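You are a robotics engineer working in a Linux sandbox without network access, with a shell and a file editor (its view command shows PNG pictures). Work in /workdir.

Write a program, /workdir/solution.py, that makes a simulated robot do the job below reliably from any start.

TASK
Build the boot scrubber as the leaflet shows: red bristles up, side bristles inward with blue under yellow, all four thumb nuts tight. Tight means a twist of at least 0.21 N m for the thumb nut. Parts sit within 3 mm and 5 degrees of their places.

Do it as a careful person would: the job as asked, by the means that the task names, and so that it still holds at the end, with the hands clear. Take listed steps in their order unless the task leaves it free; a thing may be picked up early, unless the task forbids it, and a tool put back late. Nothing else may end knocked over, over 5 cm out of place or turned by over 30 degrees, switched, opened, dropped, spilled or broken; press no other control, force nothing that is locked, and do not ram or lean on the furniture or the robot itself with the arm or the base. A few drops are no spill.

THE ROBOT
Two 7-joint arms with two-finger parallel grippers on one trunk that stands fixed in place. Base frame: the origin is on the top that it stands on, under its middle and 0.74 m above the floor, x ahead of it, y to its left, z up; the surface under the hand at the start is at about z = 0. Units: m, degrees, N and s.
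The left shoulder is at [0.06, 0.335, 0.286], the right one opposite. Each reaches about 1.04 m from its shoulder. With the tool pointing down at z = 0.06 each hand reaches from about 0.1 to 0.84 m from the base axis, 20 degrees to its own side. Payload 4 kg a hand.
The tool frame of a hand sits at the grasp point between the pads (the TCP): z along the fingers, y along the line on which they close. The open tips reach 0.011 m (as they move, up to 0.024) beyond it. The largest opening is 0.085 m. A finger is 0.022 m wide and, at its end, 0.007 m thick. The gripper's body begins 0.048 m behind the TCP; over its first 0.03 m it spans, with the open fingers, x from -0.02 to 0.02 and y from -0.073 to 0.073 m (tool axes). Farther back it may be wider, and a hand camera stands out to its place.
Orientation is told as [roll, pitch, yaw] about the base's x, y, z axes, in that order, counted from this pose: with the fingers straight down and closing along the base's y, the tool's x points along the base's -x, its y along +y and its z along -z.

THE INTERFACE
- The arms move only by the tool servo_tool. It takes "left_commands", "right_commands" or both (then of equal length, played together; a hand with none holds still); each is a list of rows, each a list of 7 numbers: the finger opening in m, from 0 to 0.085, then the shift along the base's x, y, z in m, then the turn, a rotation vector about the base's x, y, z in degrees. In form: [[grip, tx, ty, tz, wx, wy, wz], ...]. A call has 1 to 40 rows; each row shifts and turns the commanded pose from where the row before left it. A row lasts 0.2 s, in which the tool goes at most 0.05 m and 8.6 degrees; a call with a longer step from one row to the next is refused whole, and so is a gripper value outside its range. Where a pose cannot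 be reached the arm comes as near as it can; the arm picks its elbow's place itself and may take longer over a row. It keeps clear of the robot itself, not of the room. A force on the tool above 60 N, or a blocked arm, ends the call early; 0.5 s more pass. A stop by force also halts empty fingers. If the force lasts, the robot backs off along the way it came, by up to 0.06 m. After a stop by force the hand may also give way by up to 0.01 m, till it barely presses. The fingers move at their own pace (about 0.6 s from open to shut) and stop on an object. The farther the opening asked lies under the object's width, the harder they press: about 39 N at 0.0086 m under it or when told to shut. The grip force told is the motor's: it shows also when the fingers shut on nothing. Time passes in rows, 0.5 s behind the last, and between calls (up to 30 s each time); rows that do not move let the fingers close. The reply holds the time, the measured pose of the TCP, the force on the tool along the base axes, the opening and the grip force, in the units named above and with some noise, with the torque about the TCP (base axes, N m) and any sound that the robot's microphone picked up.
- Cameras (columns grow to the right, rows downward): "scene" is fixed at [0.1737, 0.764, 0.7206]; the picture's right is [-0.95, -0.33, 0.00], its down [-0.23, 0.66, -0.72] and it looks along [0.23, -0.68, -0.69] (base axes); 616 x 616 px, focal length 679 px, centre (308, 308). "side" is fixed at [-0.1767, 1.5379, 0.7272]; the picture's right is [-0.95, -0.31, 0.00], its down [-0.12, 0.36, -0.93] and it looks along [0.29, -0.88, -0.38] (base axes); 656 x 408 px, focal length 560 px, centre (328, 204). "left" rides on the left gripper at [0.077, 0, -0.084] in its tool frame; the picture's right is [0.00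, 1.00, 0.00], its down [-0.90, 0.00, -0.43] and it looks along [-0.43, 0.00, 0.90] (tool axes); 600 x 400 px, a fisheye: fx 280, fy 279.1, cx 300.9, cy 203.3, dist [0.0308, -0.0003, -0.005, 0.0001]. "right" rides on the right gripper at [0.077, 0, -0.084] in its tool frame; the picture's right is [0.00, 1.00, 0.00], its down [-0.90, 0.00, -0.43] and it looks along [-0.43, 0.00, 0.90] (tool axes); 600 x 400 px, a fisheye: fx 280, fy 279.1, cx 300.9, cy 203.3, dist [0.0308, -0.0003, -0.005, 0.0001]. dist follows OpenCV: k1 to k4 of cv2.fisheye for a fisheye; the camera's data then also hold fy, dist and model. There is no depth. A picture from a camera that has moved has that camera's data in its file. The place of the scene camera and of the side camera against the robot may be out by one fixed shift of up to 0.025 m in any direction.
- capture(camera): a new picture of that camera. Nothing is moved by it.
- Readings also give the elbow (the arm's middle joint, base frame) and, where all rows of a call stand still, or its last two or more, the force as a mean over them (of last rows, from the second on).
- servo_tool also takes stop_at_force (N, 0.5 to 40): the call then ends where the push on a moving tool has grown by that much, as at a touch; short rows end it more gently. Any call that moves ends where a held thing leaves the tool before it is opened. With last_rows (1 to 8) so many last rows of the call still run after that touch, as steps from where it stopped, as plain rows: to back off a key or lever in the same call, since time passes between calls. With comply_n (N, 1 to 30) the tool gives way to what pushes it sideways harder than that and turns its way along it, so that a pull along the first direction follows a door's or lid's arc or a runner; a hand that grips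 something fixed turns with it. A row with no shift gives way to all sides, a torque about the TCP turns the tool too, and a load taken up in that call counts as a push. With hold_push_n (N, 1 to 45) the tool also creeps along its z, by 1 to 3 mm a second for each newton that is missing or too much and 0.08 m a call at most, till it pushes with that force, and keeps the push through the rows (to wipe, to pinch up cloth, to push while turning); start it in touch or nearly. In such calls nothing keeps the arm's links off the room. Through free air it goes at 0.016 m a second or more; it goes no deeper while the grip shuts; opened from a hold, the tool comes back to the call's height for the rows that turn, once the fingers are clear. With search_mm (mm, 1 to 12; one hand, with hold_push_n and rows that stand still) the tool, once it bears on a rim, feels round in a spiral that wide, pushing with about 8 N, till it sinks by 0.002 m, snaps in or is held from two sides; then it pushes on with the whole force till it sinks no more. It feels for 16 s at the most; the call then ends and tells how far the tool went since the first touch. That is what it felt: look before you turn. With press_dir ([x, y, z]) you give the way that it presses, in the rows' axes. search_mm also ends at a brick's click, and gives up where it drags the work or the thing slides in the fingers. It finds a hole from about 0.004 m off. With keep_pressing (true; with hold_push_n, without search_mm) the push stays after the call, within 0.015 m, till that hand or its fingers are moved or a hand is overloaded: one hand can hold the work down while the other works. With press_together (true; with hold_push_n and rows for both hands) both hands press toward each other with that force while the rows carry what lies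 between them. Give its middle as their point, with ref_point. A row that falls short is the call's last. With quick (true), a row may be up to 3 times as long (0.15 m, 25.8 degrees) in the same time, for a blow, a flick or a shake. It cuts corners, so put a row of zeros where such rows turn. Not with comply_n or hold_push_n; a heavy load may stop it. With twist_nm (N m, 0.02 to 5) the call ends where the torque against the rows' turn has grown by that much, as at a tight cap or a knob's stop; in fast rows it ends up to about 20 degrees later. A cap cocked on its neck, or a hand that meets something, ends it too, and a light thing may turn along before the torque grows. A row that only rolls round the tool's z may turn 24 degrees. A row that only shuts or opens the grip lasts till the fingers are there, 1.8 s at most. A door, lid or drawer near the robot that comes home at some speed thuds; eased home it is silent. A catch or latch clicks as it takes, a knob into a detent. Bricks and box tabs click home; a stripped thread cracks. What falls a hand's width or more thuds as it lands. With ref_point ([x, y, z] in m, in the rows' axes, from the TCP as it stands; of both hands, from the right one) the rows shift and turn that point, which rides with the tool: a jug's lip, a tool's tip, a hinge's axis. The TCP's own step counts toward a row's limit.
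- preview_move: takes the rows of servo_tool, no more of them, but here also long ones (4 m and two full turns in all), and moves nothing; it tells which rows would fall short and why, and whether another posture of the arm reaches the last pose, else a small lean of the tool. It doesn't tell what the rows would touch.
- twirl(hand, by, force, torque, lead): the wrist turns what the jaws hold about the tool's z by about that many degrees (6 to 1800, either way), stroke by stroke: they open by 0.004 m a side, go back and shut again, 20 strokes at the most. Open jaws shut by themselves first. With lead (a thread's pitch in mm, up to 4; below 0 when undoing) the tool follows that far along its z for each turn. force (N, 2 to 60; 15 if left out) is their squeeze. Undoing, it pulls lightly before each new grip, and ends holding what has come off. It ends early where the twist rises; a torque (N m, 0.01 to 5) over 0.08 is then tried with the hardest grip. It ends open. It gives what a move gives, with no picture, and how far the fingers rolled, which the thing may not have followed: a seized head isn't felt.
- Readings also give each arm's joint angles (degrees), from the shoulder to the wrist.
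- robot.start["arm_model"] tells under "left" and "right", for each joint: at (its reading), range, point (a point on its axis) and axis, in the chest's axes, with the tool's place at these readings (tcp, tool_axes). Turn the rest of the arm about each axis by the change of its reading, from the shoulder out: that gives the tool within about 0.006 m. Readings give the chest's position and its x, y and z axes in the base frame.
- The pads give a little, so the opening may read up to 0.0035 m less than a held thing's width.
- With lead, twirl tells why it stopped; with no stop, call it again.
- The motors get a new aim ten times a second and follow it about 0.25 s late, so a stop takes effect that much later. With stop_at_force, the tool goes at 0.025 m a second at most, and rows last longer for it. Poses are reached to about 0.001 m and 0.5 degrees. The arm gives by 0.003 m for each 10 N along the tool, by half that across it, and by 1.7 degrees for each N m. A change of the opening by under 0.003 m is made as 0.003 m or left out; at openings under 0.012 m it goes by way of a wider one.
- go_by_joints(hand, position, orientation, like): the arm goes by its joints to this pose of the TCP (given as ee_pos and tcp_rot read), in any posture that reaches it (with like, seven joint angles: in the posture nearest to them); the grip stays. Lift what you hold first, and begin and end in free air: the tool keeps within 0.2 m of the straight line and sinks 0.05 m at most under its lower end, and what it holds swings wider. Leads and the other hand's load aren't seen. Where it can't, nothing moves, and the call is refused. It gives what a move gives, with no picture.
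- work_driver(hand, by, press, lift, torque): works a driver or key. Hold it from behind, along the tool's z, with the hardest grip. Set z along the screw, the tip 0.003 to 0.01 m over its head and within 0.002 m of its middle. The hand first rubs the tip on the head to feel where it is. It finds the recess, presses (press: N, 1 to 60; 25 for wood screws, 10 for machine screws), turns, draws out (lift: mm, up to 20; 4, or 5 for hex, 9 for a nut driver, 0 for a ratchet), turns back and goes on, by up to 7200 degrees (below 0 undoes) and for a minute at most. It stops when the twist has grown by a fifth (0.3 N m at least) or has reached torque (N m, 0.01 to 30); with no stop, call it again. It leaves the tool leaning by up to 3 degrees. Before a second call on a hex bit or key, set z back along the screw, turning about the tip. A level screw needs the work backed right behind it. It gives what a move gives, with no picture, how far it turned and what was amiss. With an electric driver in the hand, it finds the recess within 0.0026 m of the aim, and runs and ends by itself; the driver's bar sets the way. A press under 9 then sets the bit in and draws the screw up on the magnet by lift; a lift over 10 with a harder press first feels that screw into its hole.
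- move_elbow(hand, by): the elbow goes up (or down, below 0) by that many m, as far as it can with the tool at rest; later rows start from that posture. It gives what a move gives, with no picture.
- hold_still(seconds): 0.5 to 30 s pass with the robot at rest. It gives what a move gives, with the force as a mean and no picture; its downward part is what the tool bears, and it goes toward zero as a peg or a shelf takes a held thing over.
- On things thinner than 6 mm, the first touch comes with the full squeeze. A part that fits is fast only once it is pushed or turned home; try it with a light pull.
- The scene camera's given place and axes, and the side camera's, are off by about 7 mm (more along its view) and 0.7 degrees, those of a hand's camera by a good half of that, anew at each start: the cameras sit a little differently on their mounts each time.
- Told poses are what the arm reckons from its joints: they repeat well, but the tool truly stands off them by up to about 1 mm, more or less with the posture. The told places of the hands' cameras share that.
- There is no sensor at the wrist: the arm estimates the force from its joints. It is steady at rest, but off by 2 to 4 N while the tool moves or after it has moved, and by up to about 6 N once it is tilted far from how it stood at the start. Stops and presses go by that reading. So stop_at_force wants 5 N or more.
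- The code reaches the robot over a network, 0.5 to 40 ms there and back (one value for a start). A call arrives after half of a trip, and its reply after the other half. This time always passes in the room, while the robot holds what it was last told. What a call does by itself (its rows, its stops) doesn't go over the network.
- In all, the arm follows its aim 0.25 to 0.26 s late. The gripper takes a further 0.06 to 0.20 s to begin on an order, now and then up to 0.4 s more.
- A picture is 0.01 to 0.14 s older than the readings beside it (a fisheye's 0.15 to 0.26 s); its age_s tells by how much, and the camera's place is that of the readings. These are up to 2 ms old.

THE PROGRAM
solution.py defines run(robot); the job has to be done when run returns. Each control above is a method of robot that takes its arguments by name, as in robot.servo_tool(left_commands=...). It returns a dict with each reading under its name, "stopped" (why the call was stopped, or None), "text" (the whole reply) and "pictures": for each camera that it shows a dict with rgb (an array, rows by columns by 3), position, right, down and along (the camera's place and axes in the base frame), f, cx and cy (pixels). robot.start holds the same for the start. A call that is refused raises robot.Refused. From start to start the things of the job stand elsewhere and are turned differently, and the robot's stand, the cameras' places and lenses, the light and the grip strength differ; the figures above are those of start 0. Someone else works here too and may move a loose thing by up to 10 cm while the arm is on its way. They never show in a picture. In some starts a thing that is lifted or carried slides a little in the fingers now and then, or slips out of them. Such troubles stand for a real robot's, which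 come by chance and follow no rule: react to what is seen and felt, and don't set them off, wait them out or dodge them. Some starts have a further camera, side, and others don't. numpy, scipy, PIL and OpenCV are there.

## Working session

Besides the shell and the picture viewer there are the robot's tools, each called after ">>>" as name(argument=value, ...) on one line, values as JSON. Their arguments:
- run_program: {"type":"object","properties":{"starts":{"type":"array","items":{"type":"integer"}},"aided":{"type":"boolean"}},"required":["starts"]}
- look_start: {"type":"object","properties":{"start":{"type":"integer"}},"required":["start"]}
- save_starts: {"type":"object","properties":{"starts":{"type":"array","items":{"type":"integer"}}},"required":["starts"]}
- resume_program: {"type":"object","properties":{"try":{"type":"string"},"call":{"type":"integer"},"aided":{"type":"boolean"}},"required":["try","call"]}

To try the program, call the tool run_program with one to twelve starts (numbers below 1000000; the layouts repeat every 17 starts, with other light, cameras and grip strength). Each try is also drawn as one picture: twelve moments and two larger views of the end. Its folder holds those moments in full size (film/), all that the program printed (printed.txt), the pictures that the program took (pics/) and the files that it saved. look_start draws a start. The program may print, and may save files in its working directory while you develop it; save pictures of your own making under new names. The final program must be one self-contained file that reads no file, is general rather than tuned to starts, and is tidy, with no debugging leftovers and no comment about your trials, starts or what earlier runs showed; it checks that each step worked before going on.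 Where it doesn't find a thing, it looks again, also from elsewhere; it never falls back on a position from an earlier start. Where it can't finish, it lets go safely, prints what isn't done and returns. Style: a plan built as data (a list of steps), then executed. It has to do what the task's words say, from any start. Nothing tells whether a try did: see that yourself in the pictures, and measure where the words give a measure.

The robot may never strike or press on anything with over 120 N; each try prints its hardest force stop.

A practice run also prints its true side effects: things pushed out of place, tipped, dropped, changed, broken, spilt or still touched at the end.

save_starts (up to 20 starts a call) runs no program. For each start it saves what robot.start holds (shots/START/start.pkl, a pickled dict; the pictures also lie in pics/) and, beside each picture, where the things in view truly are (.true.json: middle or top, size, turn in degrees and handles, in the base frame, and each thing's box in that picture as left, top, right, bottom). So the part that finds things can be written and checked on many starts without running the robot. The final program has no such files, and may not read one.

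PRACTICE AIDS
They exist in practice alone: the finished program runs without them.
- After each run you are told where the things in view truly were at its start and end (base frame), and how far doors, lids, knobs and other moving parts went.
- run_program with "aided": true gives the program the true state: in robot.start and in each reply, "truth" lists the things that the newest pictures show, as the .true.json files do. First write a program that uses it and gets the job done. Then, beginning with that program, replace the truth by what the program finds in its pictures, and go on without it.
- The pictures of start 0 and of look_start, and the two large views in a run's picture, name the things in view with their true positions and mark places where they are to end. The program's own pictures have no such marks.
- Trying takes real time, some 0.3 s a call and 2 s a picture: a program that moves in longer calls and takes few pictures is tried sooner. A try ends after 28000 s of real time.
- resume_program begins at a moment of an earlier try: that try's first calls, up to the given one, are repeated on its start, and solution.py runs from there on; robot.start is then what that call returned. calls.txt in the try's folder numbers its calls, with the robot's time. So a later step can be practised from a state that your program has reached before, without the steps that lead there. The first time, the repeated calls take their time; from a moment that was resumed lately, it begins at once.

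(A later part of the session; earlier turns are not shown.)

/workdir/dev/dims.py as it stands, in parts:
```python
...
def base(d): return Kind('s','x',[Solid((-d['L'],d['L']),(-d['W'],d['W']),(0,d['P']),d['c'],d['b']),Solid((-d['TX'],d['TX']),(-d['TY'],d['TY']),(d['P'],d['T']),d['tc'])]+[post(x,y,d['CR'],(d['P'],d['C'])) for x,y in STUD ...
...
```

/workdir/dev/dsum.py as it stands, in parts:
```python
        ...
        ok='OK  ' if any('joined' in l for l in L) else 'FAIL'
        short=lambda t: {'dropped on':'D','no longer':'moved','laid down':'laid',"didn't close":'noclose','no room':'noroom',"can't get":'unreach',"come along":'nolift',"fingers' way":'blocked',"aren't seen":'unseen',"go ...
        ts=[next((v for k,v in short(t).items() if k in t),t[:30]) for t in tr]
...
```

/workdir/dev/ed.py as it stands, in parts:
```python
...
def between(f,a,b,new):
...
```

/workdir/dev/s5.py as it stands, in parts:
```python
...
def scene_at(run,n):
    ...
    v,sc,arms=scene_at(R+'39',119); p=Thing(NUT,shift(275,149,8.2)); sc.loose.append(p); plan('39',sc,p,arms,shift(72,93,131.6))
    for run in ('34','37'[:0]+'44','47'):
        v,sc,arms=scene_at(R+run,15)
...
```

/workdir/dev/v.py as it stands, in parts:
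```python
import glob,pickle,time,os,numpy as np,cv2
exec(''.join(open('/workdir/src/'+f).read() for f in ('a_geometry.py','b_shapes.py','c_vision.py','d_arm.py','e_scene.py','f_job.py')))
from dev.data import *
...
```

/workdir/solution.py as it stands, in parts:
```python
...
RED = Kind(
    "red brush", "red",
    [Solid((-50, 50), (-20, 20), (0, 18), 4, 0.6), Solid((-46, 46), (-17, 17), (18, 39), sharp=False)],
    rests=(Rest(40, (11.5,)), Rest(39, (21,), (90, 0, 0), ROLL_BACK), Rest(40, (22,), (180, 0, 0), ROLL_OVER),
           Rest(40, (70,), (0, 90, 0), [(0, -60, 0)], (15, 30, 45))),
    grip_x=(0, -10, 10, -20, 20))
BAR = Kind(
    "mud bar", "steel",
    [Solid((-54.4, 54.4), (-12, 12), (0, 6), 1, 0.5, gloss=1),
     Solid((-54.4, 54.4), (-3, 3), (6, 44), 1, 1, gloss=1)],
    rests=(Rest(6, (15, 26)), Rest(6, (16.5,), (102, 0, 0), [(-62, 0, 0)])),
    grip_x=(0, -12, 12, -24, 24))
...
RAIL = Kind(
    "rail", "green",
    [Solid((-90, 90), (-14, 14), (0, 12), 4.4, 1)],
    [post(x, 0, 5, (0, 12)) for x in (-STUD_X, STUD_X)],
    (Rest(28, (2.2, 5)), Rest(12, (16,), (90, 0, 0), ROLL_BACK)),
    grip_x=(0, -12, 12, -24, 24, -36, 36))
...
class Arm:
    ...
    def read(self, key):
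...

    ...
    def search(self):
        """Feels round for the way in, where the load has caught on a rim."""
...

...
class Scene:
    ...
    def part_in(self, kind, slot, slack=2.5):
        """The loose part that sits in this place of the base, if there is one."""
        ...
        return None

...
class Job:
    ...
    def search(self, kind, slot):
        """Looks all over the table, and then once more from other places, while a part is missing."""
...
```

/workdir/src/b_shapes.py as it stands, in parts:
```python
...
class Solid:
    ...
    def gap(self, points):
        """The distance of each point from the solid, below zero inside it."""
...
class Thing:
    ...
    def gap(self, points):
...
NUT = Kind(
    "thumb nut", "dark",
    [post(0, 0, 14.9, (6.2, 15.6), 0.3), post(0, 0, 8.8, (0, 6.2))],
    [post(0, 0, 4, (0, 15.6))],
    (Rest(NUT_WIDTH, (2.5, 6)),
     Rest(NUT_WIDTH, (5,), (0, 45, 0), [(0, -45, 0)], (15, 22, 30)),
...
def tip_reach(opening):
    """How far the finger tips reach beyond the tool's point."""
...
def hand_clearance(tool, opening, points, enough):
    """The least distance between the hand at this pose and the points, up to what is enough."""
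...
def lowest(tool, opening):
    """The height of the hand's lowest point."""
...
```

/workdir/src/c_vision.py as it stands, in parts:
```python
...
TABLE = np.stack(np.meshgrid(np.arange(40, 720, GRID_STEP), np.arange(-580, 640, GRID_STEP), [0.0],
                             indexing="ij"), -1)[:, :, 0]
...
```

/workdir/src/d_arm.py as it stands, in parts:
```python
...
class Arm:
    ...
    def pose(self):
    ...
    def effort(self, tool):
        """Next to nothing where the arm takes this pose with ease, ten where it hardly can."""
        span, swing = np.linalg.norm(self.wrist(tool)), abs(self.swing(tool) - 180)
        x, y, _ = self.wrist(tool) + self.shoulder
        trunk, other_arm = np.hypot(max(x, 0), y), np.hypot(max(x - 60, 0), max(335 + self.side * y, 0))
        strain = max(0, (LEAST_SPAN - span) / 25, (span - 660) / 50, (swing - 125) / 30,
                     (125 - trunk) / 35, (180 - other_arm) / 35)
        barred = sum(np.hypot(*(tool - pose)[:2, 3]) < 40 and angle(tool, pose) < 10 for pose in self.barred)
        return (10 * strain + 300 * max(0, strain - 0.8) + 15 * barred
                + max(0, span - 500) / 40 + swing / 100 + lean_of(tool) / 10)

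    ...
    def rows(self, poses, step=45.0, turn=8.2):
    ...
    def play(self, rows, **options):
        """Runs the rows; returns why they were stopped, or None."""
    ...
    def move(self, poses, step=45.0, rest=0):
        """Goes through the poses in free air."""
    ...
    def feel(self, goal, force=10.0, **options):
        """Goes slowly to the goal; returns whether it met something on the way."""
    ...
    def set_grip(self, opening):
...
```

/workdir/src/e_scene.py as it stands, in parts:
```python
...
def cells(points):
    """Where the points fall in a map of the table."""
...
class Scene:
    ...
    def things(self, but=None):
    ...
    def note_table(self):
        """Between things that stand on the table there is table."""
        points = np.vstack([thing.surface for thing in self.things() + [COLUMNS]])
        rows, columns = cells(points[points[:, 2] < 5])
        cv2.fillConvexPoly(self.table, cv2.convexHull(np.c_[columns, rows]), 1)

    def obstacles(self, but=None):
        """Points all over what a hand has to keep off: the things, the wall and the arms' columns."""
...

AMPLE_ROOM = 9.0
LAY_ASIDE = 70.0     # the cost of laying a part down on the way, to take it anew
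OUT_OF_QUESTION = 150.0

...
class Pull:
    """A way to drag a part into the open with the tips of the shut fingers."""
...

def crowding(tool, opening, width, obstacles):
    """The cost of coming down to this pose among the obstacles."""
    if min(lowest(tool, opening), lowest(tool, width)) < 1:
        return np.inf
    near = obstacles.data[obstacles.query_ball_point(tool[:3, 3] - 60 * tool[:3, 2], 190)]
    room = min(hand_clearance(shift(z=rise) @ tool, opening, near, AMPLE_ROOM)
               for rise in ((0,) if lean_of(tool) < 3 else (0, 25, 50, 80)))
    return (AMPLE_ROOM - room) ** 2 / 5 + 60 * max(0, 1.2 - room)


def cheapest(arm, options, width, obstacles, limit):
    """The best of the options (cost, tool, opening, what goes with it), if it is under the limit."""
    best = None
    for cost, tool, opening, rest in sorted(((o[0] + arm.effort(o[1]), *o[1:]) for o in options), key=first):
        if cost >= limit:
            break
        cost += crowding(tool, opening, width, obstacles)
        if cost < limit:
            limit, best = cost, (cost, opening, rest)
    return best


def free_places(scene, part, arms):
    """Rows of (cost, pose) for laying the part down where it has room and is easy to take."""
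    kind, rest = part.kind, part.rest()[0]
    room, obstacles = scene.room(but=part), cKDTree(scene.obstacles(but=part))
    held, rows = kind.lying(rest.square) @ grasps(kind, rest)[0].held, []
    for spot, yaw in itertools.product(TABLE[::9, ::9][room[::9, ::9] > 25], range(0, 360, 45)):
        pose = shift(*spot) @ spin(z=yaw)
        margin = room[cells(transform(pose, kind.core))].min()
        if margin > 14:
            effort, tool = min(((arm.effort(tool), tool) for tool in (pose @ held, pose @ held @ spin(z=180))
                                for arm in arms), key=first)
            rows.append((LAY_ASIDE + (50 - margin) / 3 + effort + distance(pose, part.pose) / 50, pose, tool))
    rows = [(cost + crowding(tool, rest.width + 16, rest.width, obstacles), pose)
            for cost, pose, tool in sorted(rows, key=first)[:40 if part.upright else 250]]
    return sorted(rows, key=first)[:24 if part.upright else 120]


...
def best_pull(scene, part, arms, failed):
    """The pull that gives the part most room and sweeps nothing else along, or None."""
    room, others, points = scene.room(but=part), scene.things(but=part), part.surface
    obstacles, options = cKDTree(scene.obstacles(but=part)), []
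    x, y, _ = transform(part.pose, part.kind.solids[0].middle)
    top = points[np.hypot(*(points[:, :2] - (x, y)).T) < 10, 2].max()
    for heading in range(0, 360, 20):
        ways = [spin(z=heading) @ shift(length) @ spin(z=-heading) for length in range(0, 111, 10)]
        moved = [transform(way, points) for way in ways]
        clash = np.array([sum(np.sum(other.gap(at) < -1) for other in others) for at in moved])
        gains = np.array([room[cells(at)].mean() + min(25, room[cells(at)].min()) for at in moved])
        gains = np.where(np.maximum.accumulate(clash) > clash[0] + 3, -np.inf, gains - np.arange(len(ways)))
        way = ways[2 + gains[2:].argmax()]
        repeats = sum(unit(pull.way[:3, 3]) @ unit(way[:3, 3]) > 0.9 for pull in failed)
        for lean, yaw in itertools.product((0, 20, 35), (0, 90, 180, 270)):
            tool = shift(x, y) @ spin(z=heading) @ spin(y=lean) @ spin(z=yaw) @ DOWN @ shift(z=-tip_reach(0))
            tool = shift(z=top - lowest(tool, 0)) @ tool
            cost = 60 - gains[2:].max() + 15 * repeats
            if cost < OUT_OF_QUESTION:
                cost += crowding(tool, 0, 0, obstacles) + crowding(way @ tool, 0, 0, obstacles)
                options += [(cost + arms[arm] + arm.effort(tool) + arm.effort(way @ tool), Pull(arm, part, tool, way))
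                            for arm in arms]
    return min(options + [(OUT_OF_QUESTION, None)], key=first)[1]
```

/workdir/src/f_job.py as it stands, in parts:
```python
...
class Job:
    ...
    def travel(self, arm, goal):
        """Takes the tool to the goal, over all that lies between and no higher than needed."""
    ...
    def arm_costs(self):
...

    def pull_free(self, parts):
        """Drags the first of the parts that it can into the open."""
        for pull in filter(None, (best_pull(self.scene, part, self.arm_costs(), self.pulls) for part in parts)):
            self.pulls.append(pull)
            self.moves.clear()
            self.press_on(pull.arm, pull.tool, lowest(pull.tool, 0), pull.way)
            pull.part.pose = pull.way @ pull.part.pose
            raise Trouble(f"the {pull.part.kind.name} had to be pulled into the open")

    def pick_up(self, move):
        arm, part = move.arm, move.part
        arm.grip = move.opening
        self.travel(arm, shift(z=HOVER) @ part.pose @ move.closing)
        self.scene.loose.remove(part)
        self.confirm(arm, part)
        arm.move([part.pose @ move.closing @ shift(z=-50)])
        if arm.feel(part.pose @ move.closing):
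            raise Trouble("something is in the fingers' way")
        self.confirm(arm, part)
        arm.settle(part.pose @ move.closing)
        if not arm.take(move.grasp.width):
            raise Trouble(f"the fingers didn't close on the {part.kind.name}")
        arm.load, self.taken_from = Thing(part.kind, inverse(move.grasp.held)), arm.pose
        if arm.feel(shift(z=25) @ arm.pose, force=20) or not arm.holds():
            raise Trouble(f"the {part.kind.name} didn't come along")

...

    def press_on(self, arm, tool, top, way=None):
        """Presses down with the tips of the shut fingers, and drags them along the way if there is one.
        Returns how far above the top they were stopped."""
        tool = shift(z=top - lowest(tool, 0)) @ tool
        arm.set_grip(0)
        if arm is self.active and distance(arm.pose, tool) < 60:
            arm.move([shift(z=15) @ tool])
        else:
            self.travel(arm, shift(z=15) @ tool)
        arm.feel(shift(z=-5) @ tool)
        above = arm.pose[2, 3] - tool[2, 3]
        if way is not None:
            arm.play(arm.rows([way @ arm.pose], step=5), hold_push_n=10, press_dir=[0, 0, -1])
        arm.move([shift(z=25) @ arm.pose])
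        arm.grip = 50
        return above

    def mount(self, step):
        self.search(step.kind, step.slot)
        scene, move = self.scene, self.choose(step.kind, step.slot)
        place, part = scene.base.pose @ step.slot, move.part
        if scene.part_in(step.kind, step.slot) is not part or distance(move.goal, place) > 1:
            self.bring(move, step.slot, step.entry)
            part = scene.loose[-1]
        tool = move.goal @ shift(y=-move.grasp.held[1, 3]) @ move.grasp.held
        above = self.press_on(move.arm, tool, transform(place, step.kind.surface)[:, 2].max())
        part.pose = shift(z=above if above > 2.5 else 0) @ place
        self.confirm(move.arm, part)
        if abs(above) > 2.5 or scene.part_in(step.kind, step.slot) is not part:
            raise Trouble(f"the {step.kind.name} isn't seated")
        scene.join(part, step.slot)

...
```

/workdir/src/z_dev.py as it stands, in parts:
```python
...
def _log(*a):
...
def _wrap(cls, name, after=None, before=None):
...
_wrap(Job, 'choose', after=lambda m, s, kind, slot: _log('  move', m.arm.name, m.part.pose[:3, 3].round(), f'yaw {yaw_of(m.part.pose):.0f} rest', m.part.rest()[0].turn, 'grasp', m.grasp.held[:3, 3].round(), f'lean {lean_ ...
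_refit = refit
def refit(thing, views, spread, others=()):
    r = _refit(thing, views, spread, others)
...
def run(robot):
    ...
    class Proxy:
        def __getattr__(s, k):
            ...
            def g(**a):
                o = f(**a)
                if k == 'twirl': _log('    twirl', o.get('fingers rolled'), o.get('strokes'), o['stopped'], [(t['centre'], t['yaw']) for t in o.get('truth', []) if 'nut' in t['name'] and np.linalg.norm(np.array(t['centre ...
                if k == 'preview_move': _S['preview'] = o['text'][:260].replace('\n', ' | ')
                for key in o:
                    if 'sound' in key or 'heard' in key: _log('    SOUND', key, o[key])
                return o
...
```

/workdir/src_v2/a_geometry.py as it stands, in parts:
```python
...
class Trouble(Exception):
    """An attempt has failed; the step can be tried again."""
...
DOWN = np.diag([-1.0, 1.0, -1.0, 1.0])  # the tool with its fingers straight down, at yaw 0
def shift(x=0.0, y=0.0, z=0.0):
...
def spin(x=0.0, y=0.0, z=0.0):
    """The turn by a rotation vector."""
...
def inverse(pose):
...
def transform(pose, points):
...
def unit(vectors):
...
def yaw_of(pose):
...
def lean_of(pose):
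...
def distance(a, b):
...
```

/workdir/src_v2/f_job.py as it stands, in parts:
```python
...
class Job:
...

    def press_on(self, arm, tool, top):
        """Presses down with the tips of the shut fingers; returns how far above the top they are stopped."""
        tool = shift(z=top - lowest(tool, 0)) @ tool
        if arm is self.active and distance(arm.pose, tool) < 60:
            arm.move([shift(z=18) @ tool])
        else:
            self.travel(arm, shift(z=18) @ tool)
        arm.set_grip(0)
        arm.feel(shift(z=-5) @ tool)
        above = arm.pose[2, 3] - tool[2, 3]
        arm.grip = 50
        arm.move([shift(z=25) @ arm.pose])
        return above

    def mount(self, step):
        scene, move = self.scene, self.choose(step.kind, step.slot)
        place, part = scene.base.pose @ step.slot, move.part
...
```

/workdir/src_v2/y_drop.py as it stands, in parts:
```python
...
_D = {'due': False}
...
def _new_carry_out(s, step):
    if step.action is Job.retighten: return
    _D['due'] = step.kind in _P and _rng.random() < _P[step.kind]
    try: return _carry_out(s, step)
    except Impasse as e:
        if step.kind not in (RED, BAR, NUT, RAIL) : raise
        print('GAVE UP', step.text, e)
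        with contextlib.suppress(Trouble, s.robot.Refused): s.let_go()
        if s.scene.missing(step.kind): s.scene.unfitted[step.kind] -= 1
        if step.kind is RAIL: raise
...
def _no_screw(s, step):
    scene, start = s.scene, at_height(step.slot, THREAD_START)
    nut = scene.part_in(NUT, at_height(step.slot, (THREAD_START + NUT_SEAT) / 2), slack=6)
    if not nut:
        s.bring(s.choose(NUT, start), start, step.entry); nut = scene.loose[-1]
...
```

```bash
cd /workdir && python3 - <<'E'
from dev.ed import *
sub('d_arm.py','''                + max(0, span - 500) / 40 + swing / 100 + lean_of(tool) / 10)''','''                + max(0, span - 500) / 40 + max(0, -self.side * tool[1, 3] - 200) / 15
                + swing / 100 + lean_of(tool) / 10)''')
sub('e_scene.py','''        """Between things that stand on the table there is table."""''','''        """Between things that stand on the table there is table; the strip by the trunk is of no use."""''')
sub('e_scene.py','''cv2.convexHull(np.c_[columns, rows]), 1)
''','''cv2.convexHull(np.c_[columns, rows]), 1)
        self.table[TABLE[..., 0] < 100] = 0
''')
between('e_scene.py','def crowding(','def cheapest(','''def crowding(tool, opening, width, obstacles, back=0.0):
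    """The cost of coming down to this pose among the obstacles; the last bit may be along the fingers."""
    if min(lowest(tool, opening), lowest(tool, width)) < 1:
        return np.inf
    near = obstacles.data[obstacles.query_ball_point(tool[:3, 3] - 80 * tool[:3, 2], 210)]
    poses = [tool] + [shift(z=rise) @ tool @ shift(z=-back) for rise in (25, 50, 80) if lean_of(tool) > 3]
    room = min(hand_clearance(pose, opening, near, AMPLE_ROOM) for pose in poses)
    return (AMPLE_ROOM - room) ** 2 / 5 + 60 * max(0, 1.2 - room)


''')
sub('e_scene.py','itertools.product((0, 20, 35), (0, 90, 180, 270))','itertools.product((0, 20, 38, 56), (0, 90, 180, 270))')
sub('e_scene.py','cost += crowding(tool, 0, 0, obstacles) +','cost += crowding(tool, 0, 0, obstacles, APPROACH) +')
sub('e_scene.py','''AMPLE_ROOM = 9.0
''','''AMPLE_ROOM = 9.0
APPROACH = 50.0      # the last bit of the way to a part goes along the fingers
''')
sub('e_scene.py','''            rows.append((LAY_ASIDE + (50 - margin) / 3 + effort + distance(pose, part.pose) / 50, pose, tool))
''','''            cost = (50 - margin) / 3 + max(0, 220 - spot[0]) / 8 + distance(pose, part.pose) / 50
            rows.append((LAY_ASIDE + cost + effort, pose, tool))
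''')
sub('f_job.py','move.closing @ shift(z=-50)])','move.closing @ shift(z=-APPROACH)])')
between('f_job.py','    def press_on(','    def mount(','''    def press_on(self, arm, tool, top):
        """Presses down with the tips of the shut fingers; returns how far above the top they are stopped."""
        tool = shift(z=top - lowest(tool, 0)) @ tool
        arm.set_grip(0)
        if arm is self.active and distance(arm.pose, tool) < 60:
            arm.move([shift(z=15) @ tool])
        else:
            self.travel(arm, shift(z=15) @ tool)
        arm.feel(shift(z=-5) @ tool)
        above = arm.pose[2, 3] - tool[2, 3]
        arm.move([shift(z=10) @ arm.pose])
        arm.grip = 50
        arm.move([shift(z=15) @ arm.pose])
        return above

''')
between('f_job.py','    def pull_free(','    def pick_up(','''    def pull_free(self, parts):
        """Drags one of the parts into the open, if there is a way to."""
        pull = next(filter(None, (best_pull(self.scene, part, self.arm_costs(), self.pulls) for part in parts)), None)
        if pull is None:
            return
        arm, self.moves = pull.arm, []
        self.pulls.append(pull)
        arm.set_grip(0)
        self.travel(arm, shift(z=3) @ pull.tool @ shift(z=-APPROACH))
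        if not arm.feel(shift(z=3) @ pull.tool):
            arm.feel(shift(z=-8) @ pull.tool, force=7)
        arm.play(arm.rows([pull.way @ arm.pose], step=5), hold_push_n=10, press_dir=[0, 0, -1])
        arm.move([shift(z=15) @ arm.pose])
        pull.part.pose = pull.way @ pull.part.pose
        raise Trouble(f"the {pull.part.kind.name} had to be pulled into the open")

''')
E
sed -i "s/for run in ('34','37'\[:0\]+'44','47'):/for run in ('34','44'):/; s/^    for run,n,k,xy in \[.*/    for run,n,k,xy in [('42',44,RED,(60,40)),('49',168,NUT,(346,245)),('36',181,NUT,(158,200)),('38',113,BLUE,(309,0))]:/" dev/s5.py
export OMP_NUM_THREADS=1; time python3 -W ignore -m dev.s5
```

```text
42 red brush (0, 0, 0) [60. 40.  0.] 0.1s 2.4s 
    move None 
    pull ('left', array([ 10., -17.]), 'lean 20', 'room 20.0')
49 thumb nut (0, 90, 0) [346. 245.  16.] 1.4s 2.1s 
    move ('right', array([361., 317.,   6.]), 'lean 22/48', 'eff 8.8 12.5') 
    pull ('left', array([19., -7.]), 'lean 0', 'room 20.0')
36 thumb nut (0, 180, 0) [158. 200.  16.] 2.2s 2.5s 
    move ('left', array([328., 381.,  15.]), 'lean 50/40', 'eff 5.6 5.2') 
    pull ('right', array([-28., -10.]), 'lean 20', 'room 10.6')
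38 blue brush (-90, 0, 0) [309.   0.  42.] 2.8s 2.1s 
    move ('left', array([400., 265.,  21.]), 'lean 33/50', 'eff 3.6 5.3') 
    pull None
39 thumb nut (0, 0, 0) [275. 149.   8.] 102.3s 2.5s 
    move None 
    pull None
34 red brush (90, 0, 0) [411. 247.] 1.0s ('left', array([436., 345.,  13.]), 'lean 0/50', 'eff 5.3')
34 red brush (180, 0, 0) [411. 247.] 1.0s ('left', array([436., 342.,  38.]), 'lean 0/50', 'eff 5.3')
34 red brush (0, 90, 0) [411. 247.] 0.6s ('left', array([436., 288.,  25.]), 'lean 15/45', 'eff 5.1')
34 mud bar (102, 0, 0) [ 488. -156.] 3.1s ('right', array([ 540., -152.,   18.]), 'lean 12/62', 'eff 6.6')
34 blue brush (90, 0, 0) [199. 225.] 3.5s ('left', array([113., 176.,  15.]), 'lean 22/59', 'eff 6.8')
34 blue brush (-90, 0, 0) [199. 225.] 1.9s ('right', array([ 95., 140.,  21.]), 'lean 0/50', 'eff 5.7')
34 rail (90, 0, 0) [212. 386.] 0.3s ('left', array([328., 396.,  12.]), 'lean 22/53', 'eff 5.8')
34 thumb nut (0, 45, 0) [ 412. -279.] 1.7s ('right', array([ 400., -292.,    3.]), 'lean 15/30', 'eff 4.1')
34 thumb nut (0, 90, 0) [ 412. -279.] 1.4s ('right', array([ 400., -296.,    6.]), 'lean 22/48', 'eff 6.0')
34 thumb nut (0, 180, 0) [ 412. -279.] 2.3s ('right', array([ 123., -148.,   15.]), 'lean 50/40', 'eff 12.3')
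44 red brush (90, 0, 0) [396. 248.] 1.8s ('left', array([400., 295.,  13.]), 'lean 0/50', 'eff 5.3')
44 red brush (180, 0, 0) [396. 248.] 3.2s ('left', array([400., 298.,  38.]), 'lean 0/50', 'eff 5.3')
44 red brush (0, 90, 0) [396. 248.] 0.5s ('left', array([400., 252.,  25.]), 'lean 15/45', 'eff 5.1')
44 mud bar (102, 0, 0) [ 494. -167.] 4.0s ('right', array([ 106., -148.,   18.]), 'lean 12/62', 'eff 6.7')
44 blue brush (90, 0, 0) [ 281. -144.] 1.5s ('right', array([ 113., -148.,   13.]), 'lean 0/56', 'eff 6.8')
44 blue brush (-90, 0, 0) [ 281. -144.] 1.3s ('right', array([184., -95.,  21.]), 'lean 0/50', 'eff 6.0')
44 rail (90, 0, 0) [ 393. -325.] 1.0s ('right', array([ 364., -332.,   11.]), 'lean 0/50', 'eff 11.6')
44 thumb nut (0, 45, 0) [ 399. -273.] 1.6s ('right', array([ 400., -256.,    1.]), 'lean 22/23', 'eff 3.3')
44 thumb nut (0, 90, 0) [ 399. -273.] 1.4s ('right', array([ 256., -296.,    6.]), 'lean 22/48', 'eff 9.8')
44 thumb nut (0, 180, 0) [ 399. -273.] 1.9s ('right', array([ 220., -317.,   15.]), 'lean 50/40', 'eff 12.1')
real	2m36.064s
user	2m35.839s
sys	0m0.084s
```

```bash
cd /workdir && cat > dev/m4.py <<'E'
from dev.s5 import *
v,sc,arms=scene_at('014_start39',119); p=Thing(NUT,shift(275,149,8.2)); sc.loose.append(p)
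print(inverse(sc.base.pose)@p.pose[:,3], sc.base.pose[:3,3],yaw_of(sc.base.pose))
obs=cKDTree(sc.obstacles(p)); x,y=275,149; top=23.8
for heading in (60,80,100,120):
  for lean in (38,56,65):
    r=[]
    for yaw in (0,90,180,270):
        tool = shift(x, y) @ spin(z=heading) @ spin(y=lean) @ spin(z=yaw) @ DOWN @ shift(z=-tip_reach(0))
        tool = shift(z=top - lowest(tool, 0)) @ tool
        r.append('%.0f/%.0f/%.0f/%.0f z%.0f'%(hand_clearance(tool,0,obs.data,20),crowding(tool,0,0,obs,50),*[a.effort(tool) for a in arms],(tool@shift(z=24))[2,3]))
    print(heading,lean,r)
E
python3 -W ignore -m dev.m4
```

```text
[-47.38 102.14   8.21   1.  ] [314.65  43.62  -0.02] -4.265933615497467
60 38 ['-7/559/5/295 z31', '-10/718/4/232 z28', '-7/559/4/231 z31', '-10/718/38/232 z28']
60 56 ['-4/375/8/694 z33', '-6/445/6/693 z32', '-5/438/6/685 z47', '-6/445/12/693 z32']
60 65 ['-3/255/10/884 z34', '-6/496/7/877 z42', '-5/439/7/857 z70', '-6/496/12/877 z42']
80 38 ['-5/440/244/236 z31', '-7/530/244/209 z28', '-5/440/244/209 z31', '-7/530/245/210 z28']
80 56 ['-2/235/9/666 z33', '-4/363/8/666 z32', '-5/410/9/658 z47', '-4/363/44/666 z32']
80 65 ['-1/158/8/855 z34', '-4/363/7/848 z42', '-4/361/7/829 z70', '-4/363/15/848 z42']
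100 38 ['-6/475/1126/84 z31', '-8/621/1126/77 z28', '-6/475/1126/76 z31', '-8/621/1128/77 z28']
100 56 ['-3/293/890/504 z33', '-5/412/885/503 z32', '-6/464/943/495 z47', '-5/412/887/504 z32']
100 65 ['-2/205/555/683 z34', '-5/413/601/676 z42', '-5/389/744/656 z70', '-5/413/603/676 z42']
120 38 ['-10/718/1962/367 z31', '-11/790/1964/366 z28', '-10/718/1963/366 z31', '-11/790/1965/367 z28']
120 56 ['-7/496/1940/689 z33', '-11/776/1933/688 z32', '-7/533/2035/688 z47', '-30/2295/1935/689 z32']
120 65 ['-7/530/1516/805 z34', '-12/866/1587/804 z42', '-7/532/1818/803 z70', '-35/2543/1589/804 z42']
```

```bash
cd /workdir && python3 - <<'E'
from dev.ed import *
between('e_scene.py','def best_pull(',None,'''def best_pull(scene, part, arms, failed):
    """The pull that gives the part most room and sweeps nothing else along, or None."""
    room, others, points = scene.room(but=part), scene.things(but=part), part.surface
    obstacles, options = cKDTree(scene.obstacles(but=part)), [(OUT_OF_QUESTION, None)]
    middle = shift(*transform(part.pose, part.kind.solids[0].middle)[:2])
    for heading in (spin(z=turn) for turn in range(0, 360, 20)):
        ways = [heading @ shift(length) @ heading.T for length in range(0, 111, 10)]
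        moved = [transform(way, points) for way in ways]
        clash = np.array([sum(np.sum(other.gap(at) < -1) for other in others) for at in moved])
        gains = np.array([room[cells(at)].mean() + min(25, room[cells(at)].min()) for at in moved])
        gains = np.where(np.maximum.accumulate(clash) > clash[0] + 3, -np.inf, gains - np.arange(len(ways)))
        way = ways[2 + gains[2:].argmax()]
        cost = 60 - gains[2:].max() + 15 * sum(unit(pull.way[:3, 3]) @ heading[:3, 0] > 0.9 for pull in failed)
        for lean, yaw in itertools.product((0, 20, 38, 56) if cost < np.inf else (), (0, 90, 180, 270)):
            touch = middle @ heading @ shift(lean / 8)
            top = points[np.hypot(*(points - touch[:3, 3])[:, :2].T) < 10, 2].max()
            tool = touch @ spin(y=lean) @ spin(z=yaw) @ DOWN @ shift(z=-tip_reach(0))
            tool = shift(z=top - lowest(tool, 0)) @ tool
            total = cost + crowding(tool, 0, 0, obstacles, APPROACH) + crowding(way @ tool, 0, 0, obstacles)
            options += [(total + arms[arm] + arm.effort(tool) + arm.effort(way @ tool), Pull(arm, part, tool, way))
                        for arm in arms]
    return min(options, key=first)[1]


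''')
E
cat > dev/m4.py <<'E'
from dev.s5 import *
v,sc,arms=scene_at('014_start39',119); p=Thing(NUT,shift(275,149,8.2)); sc.loose.append(p)
for x in (-47,-20,0,30,50,90):
  r=[]
  for y in (98,102,108,116,126):
    for s in (1,-1):
      p.pose=sc.base.pose@shift(x,s*y,8.2); q=best_pull(sc,p,arms,[])
      r.append(q and '%d:%s l%.0f %s'%(s*y,q.arm.name[0],lean_of(q.tool),q.way[:2,3].round().astype(int).tolist()))
  print(x,r)
E
python3 -W ignore -m dev.m4
```

```text
-47 [None, None, '102:l l56 [14, 79]', None, '108:l l56 [14, 79]', '-108:l l38 [-14, -79]', '116:l l56 [12, 69]', '-116:r l56 [40, -69]', '126:l l38 [30, 52]', '-126:r l38 [35, -61]']
-20 ['98:l l56 [16, 89]', None, '102:l l56 [14, 79]', '-102:r l56 [14, -79]', '108:l l56 [14, 79]', '-108:r l56 [14, -79]', '116:l l56 [12, 69]', '-116:r l56 [12, -69]', '126:l l38 [35, 61]', '-126:r l38 [35, -61]']
0 ['98:l l56 [16, 89]', None, '102:l l56 [14, 79]', '-102:r l56 [14, -79]', '108:l l38 [14, 79]', '-108:r l56 [14, -79]', '116:l l38 [12, 69]', '-116:r l38 [12, -69]', '126:l l20 [10, 59]', '-126:r l20 [10, -59]']
30 ['98:l l56 [16, 89]', None, '102:l l56 [14, 79]', '-102:r l56 [14, -79]', '108:l l56 [14, 79]', '-108:r l56 [14, -79]', '116:l l38 [12, 69]', '-116:r l38 [12, -69]', '126:l l20 [10, 59]', '-126:r l20 [10, -59]']
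50 ['98:l l56 [16, 89]', None, '102:l l56 [14, 79]', '-102:r l56 [14, -79]', '108:l l56 [14, 79]', '-108:r l56 [14, -79]', '116:l l38 [12, 69]', '-116:r l38 [12, -69]', '126:l l20 [10, 59]', '-126:r l38 [10, -59]']
90 ['98:l l56 [45, 78]', '-98:r l56 [50, -87]', '102:l l56 [14, 79]', '-102:r l56 [14, -79]', '108:l l38 [40, 69]', '-108:r l38 [45, -78]', '116:l l20 [35, 61]', '-116:r l38 [12, -69]', '126:l l20 [10, 59]', '-126:r l20 [10, -59]']
```

```bash
cd /workdir && python3 - <<'E'
from dev.ed import *
sub('y_drop.py','''    nut = scene.part_in(NUT,''','''    s.search(NUT, start)
    nut = scene.part_in(NUT,''')
sub('y_drop.py','''        if step.kind not in (RED, BAR, NUT, RAIL) : raise
''','''        if step.kind not in (RED, BAR, NUT, RAIL) : raise
        _D['due'] = False
''')
sub('z_dev.py','''_refit = refit
''','''_wrap(None, 'best_pull', after=lambda q, sc, part, *a: _log('  pull', part.kind.name, part.pose[:3, 3].round(), q and (q.arm.name, q.way[:2, 3].round(), f'lean {lean_of(q.tool):.0f}')))
_wrap(Arm, 'untwist', before=lambda s: _S.__setitem__('j', s.read('joint angles')), after=lambda r, s: abs(_S['j'][2]) > 60 and _log('    untwist', s.name, _S['j'], s.read('joint angles'), s.pose[:3, 3]))
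_refit = refit
''')
sub('z_dev.py','''                if k == 'preview_move':''','''                if 'hold_push_n' in a and 'search_mm' not in a: _log('    drag', o['stopped'], [(np.array(o[h + '_ee_pos']) * 1000, o[h + '_ft_force']) for h in ('left', 'right') if h + '_commands' in a])
                if k == 'preview_move':''')
s=open('dev/dsum.py').read().replace("'force':'force'","'force':'force','pulled':'PULL'")
open('dev/dsum.py','w').write(s)
E
./mk.sh z_dev.py y_drop.py; python3 -m pyflakes solution.py 2>/dev/null | head
```

```text
1626 solution.py
```

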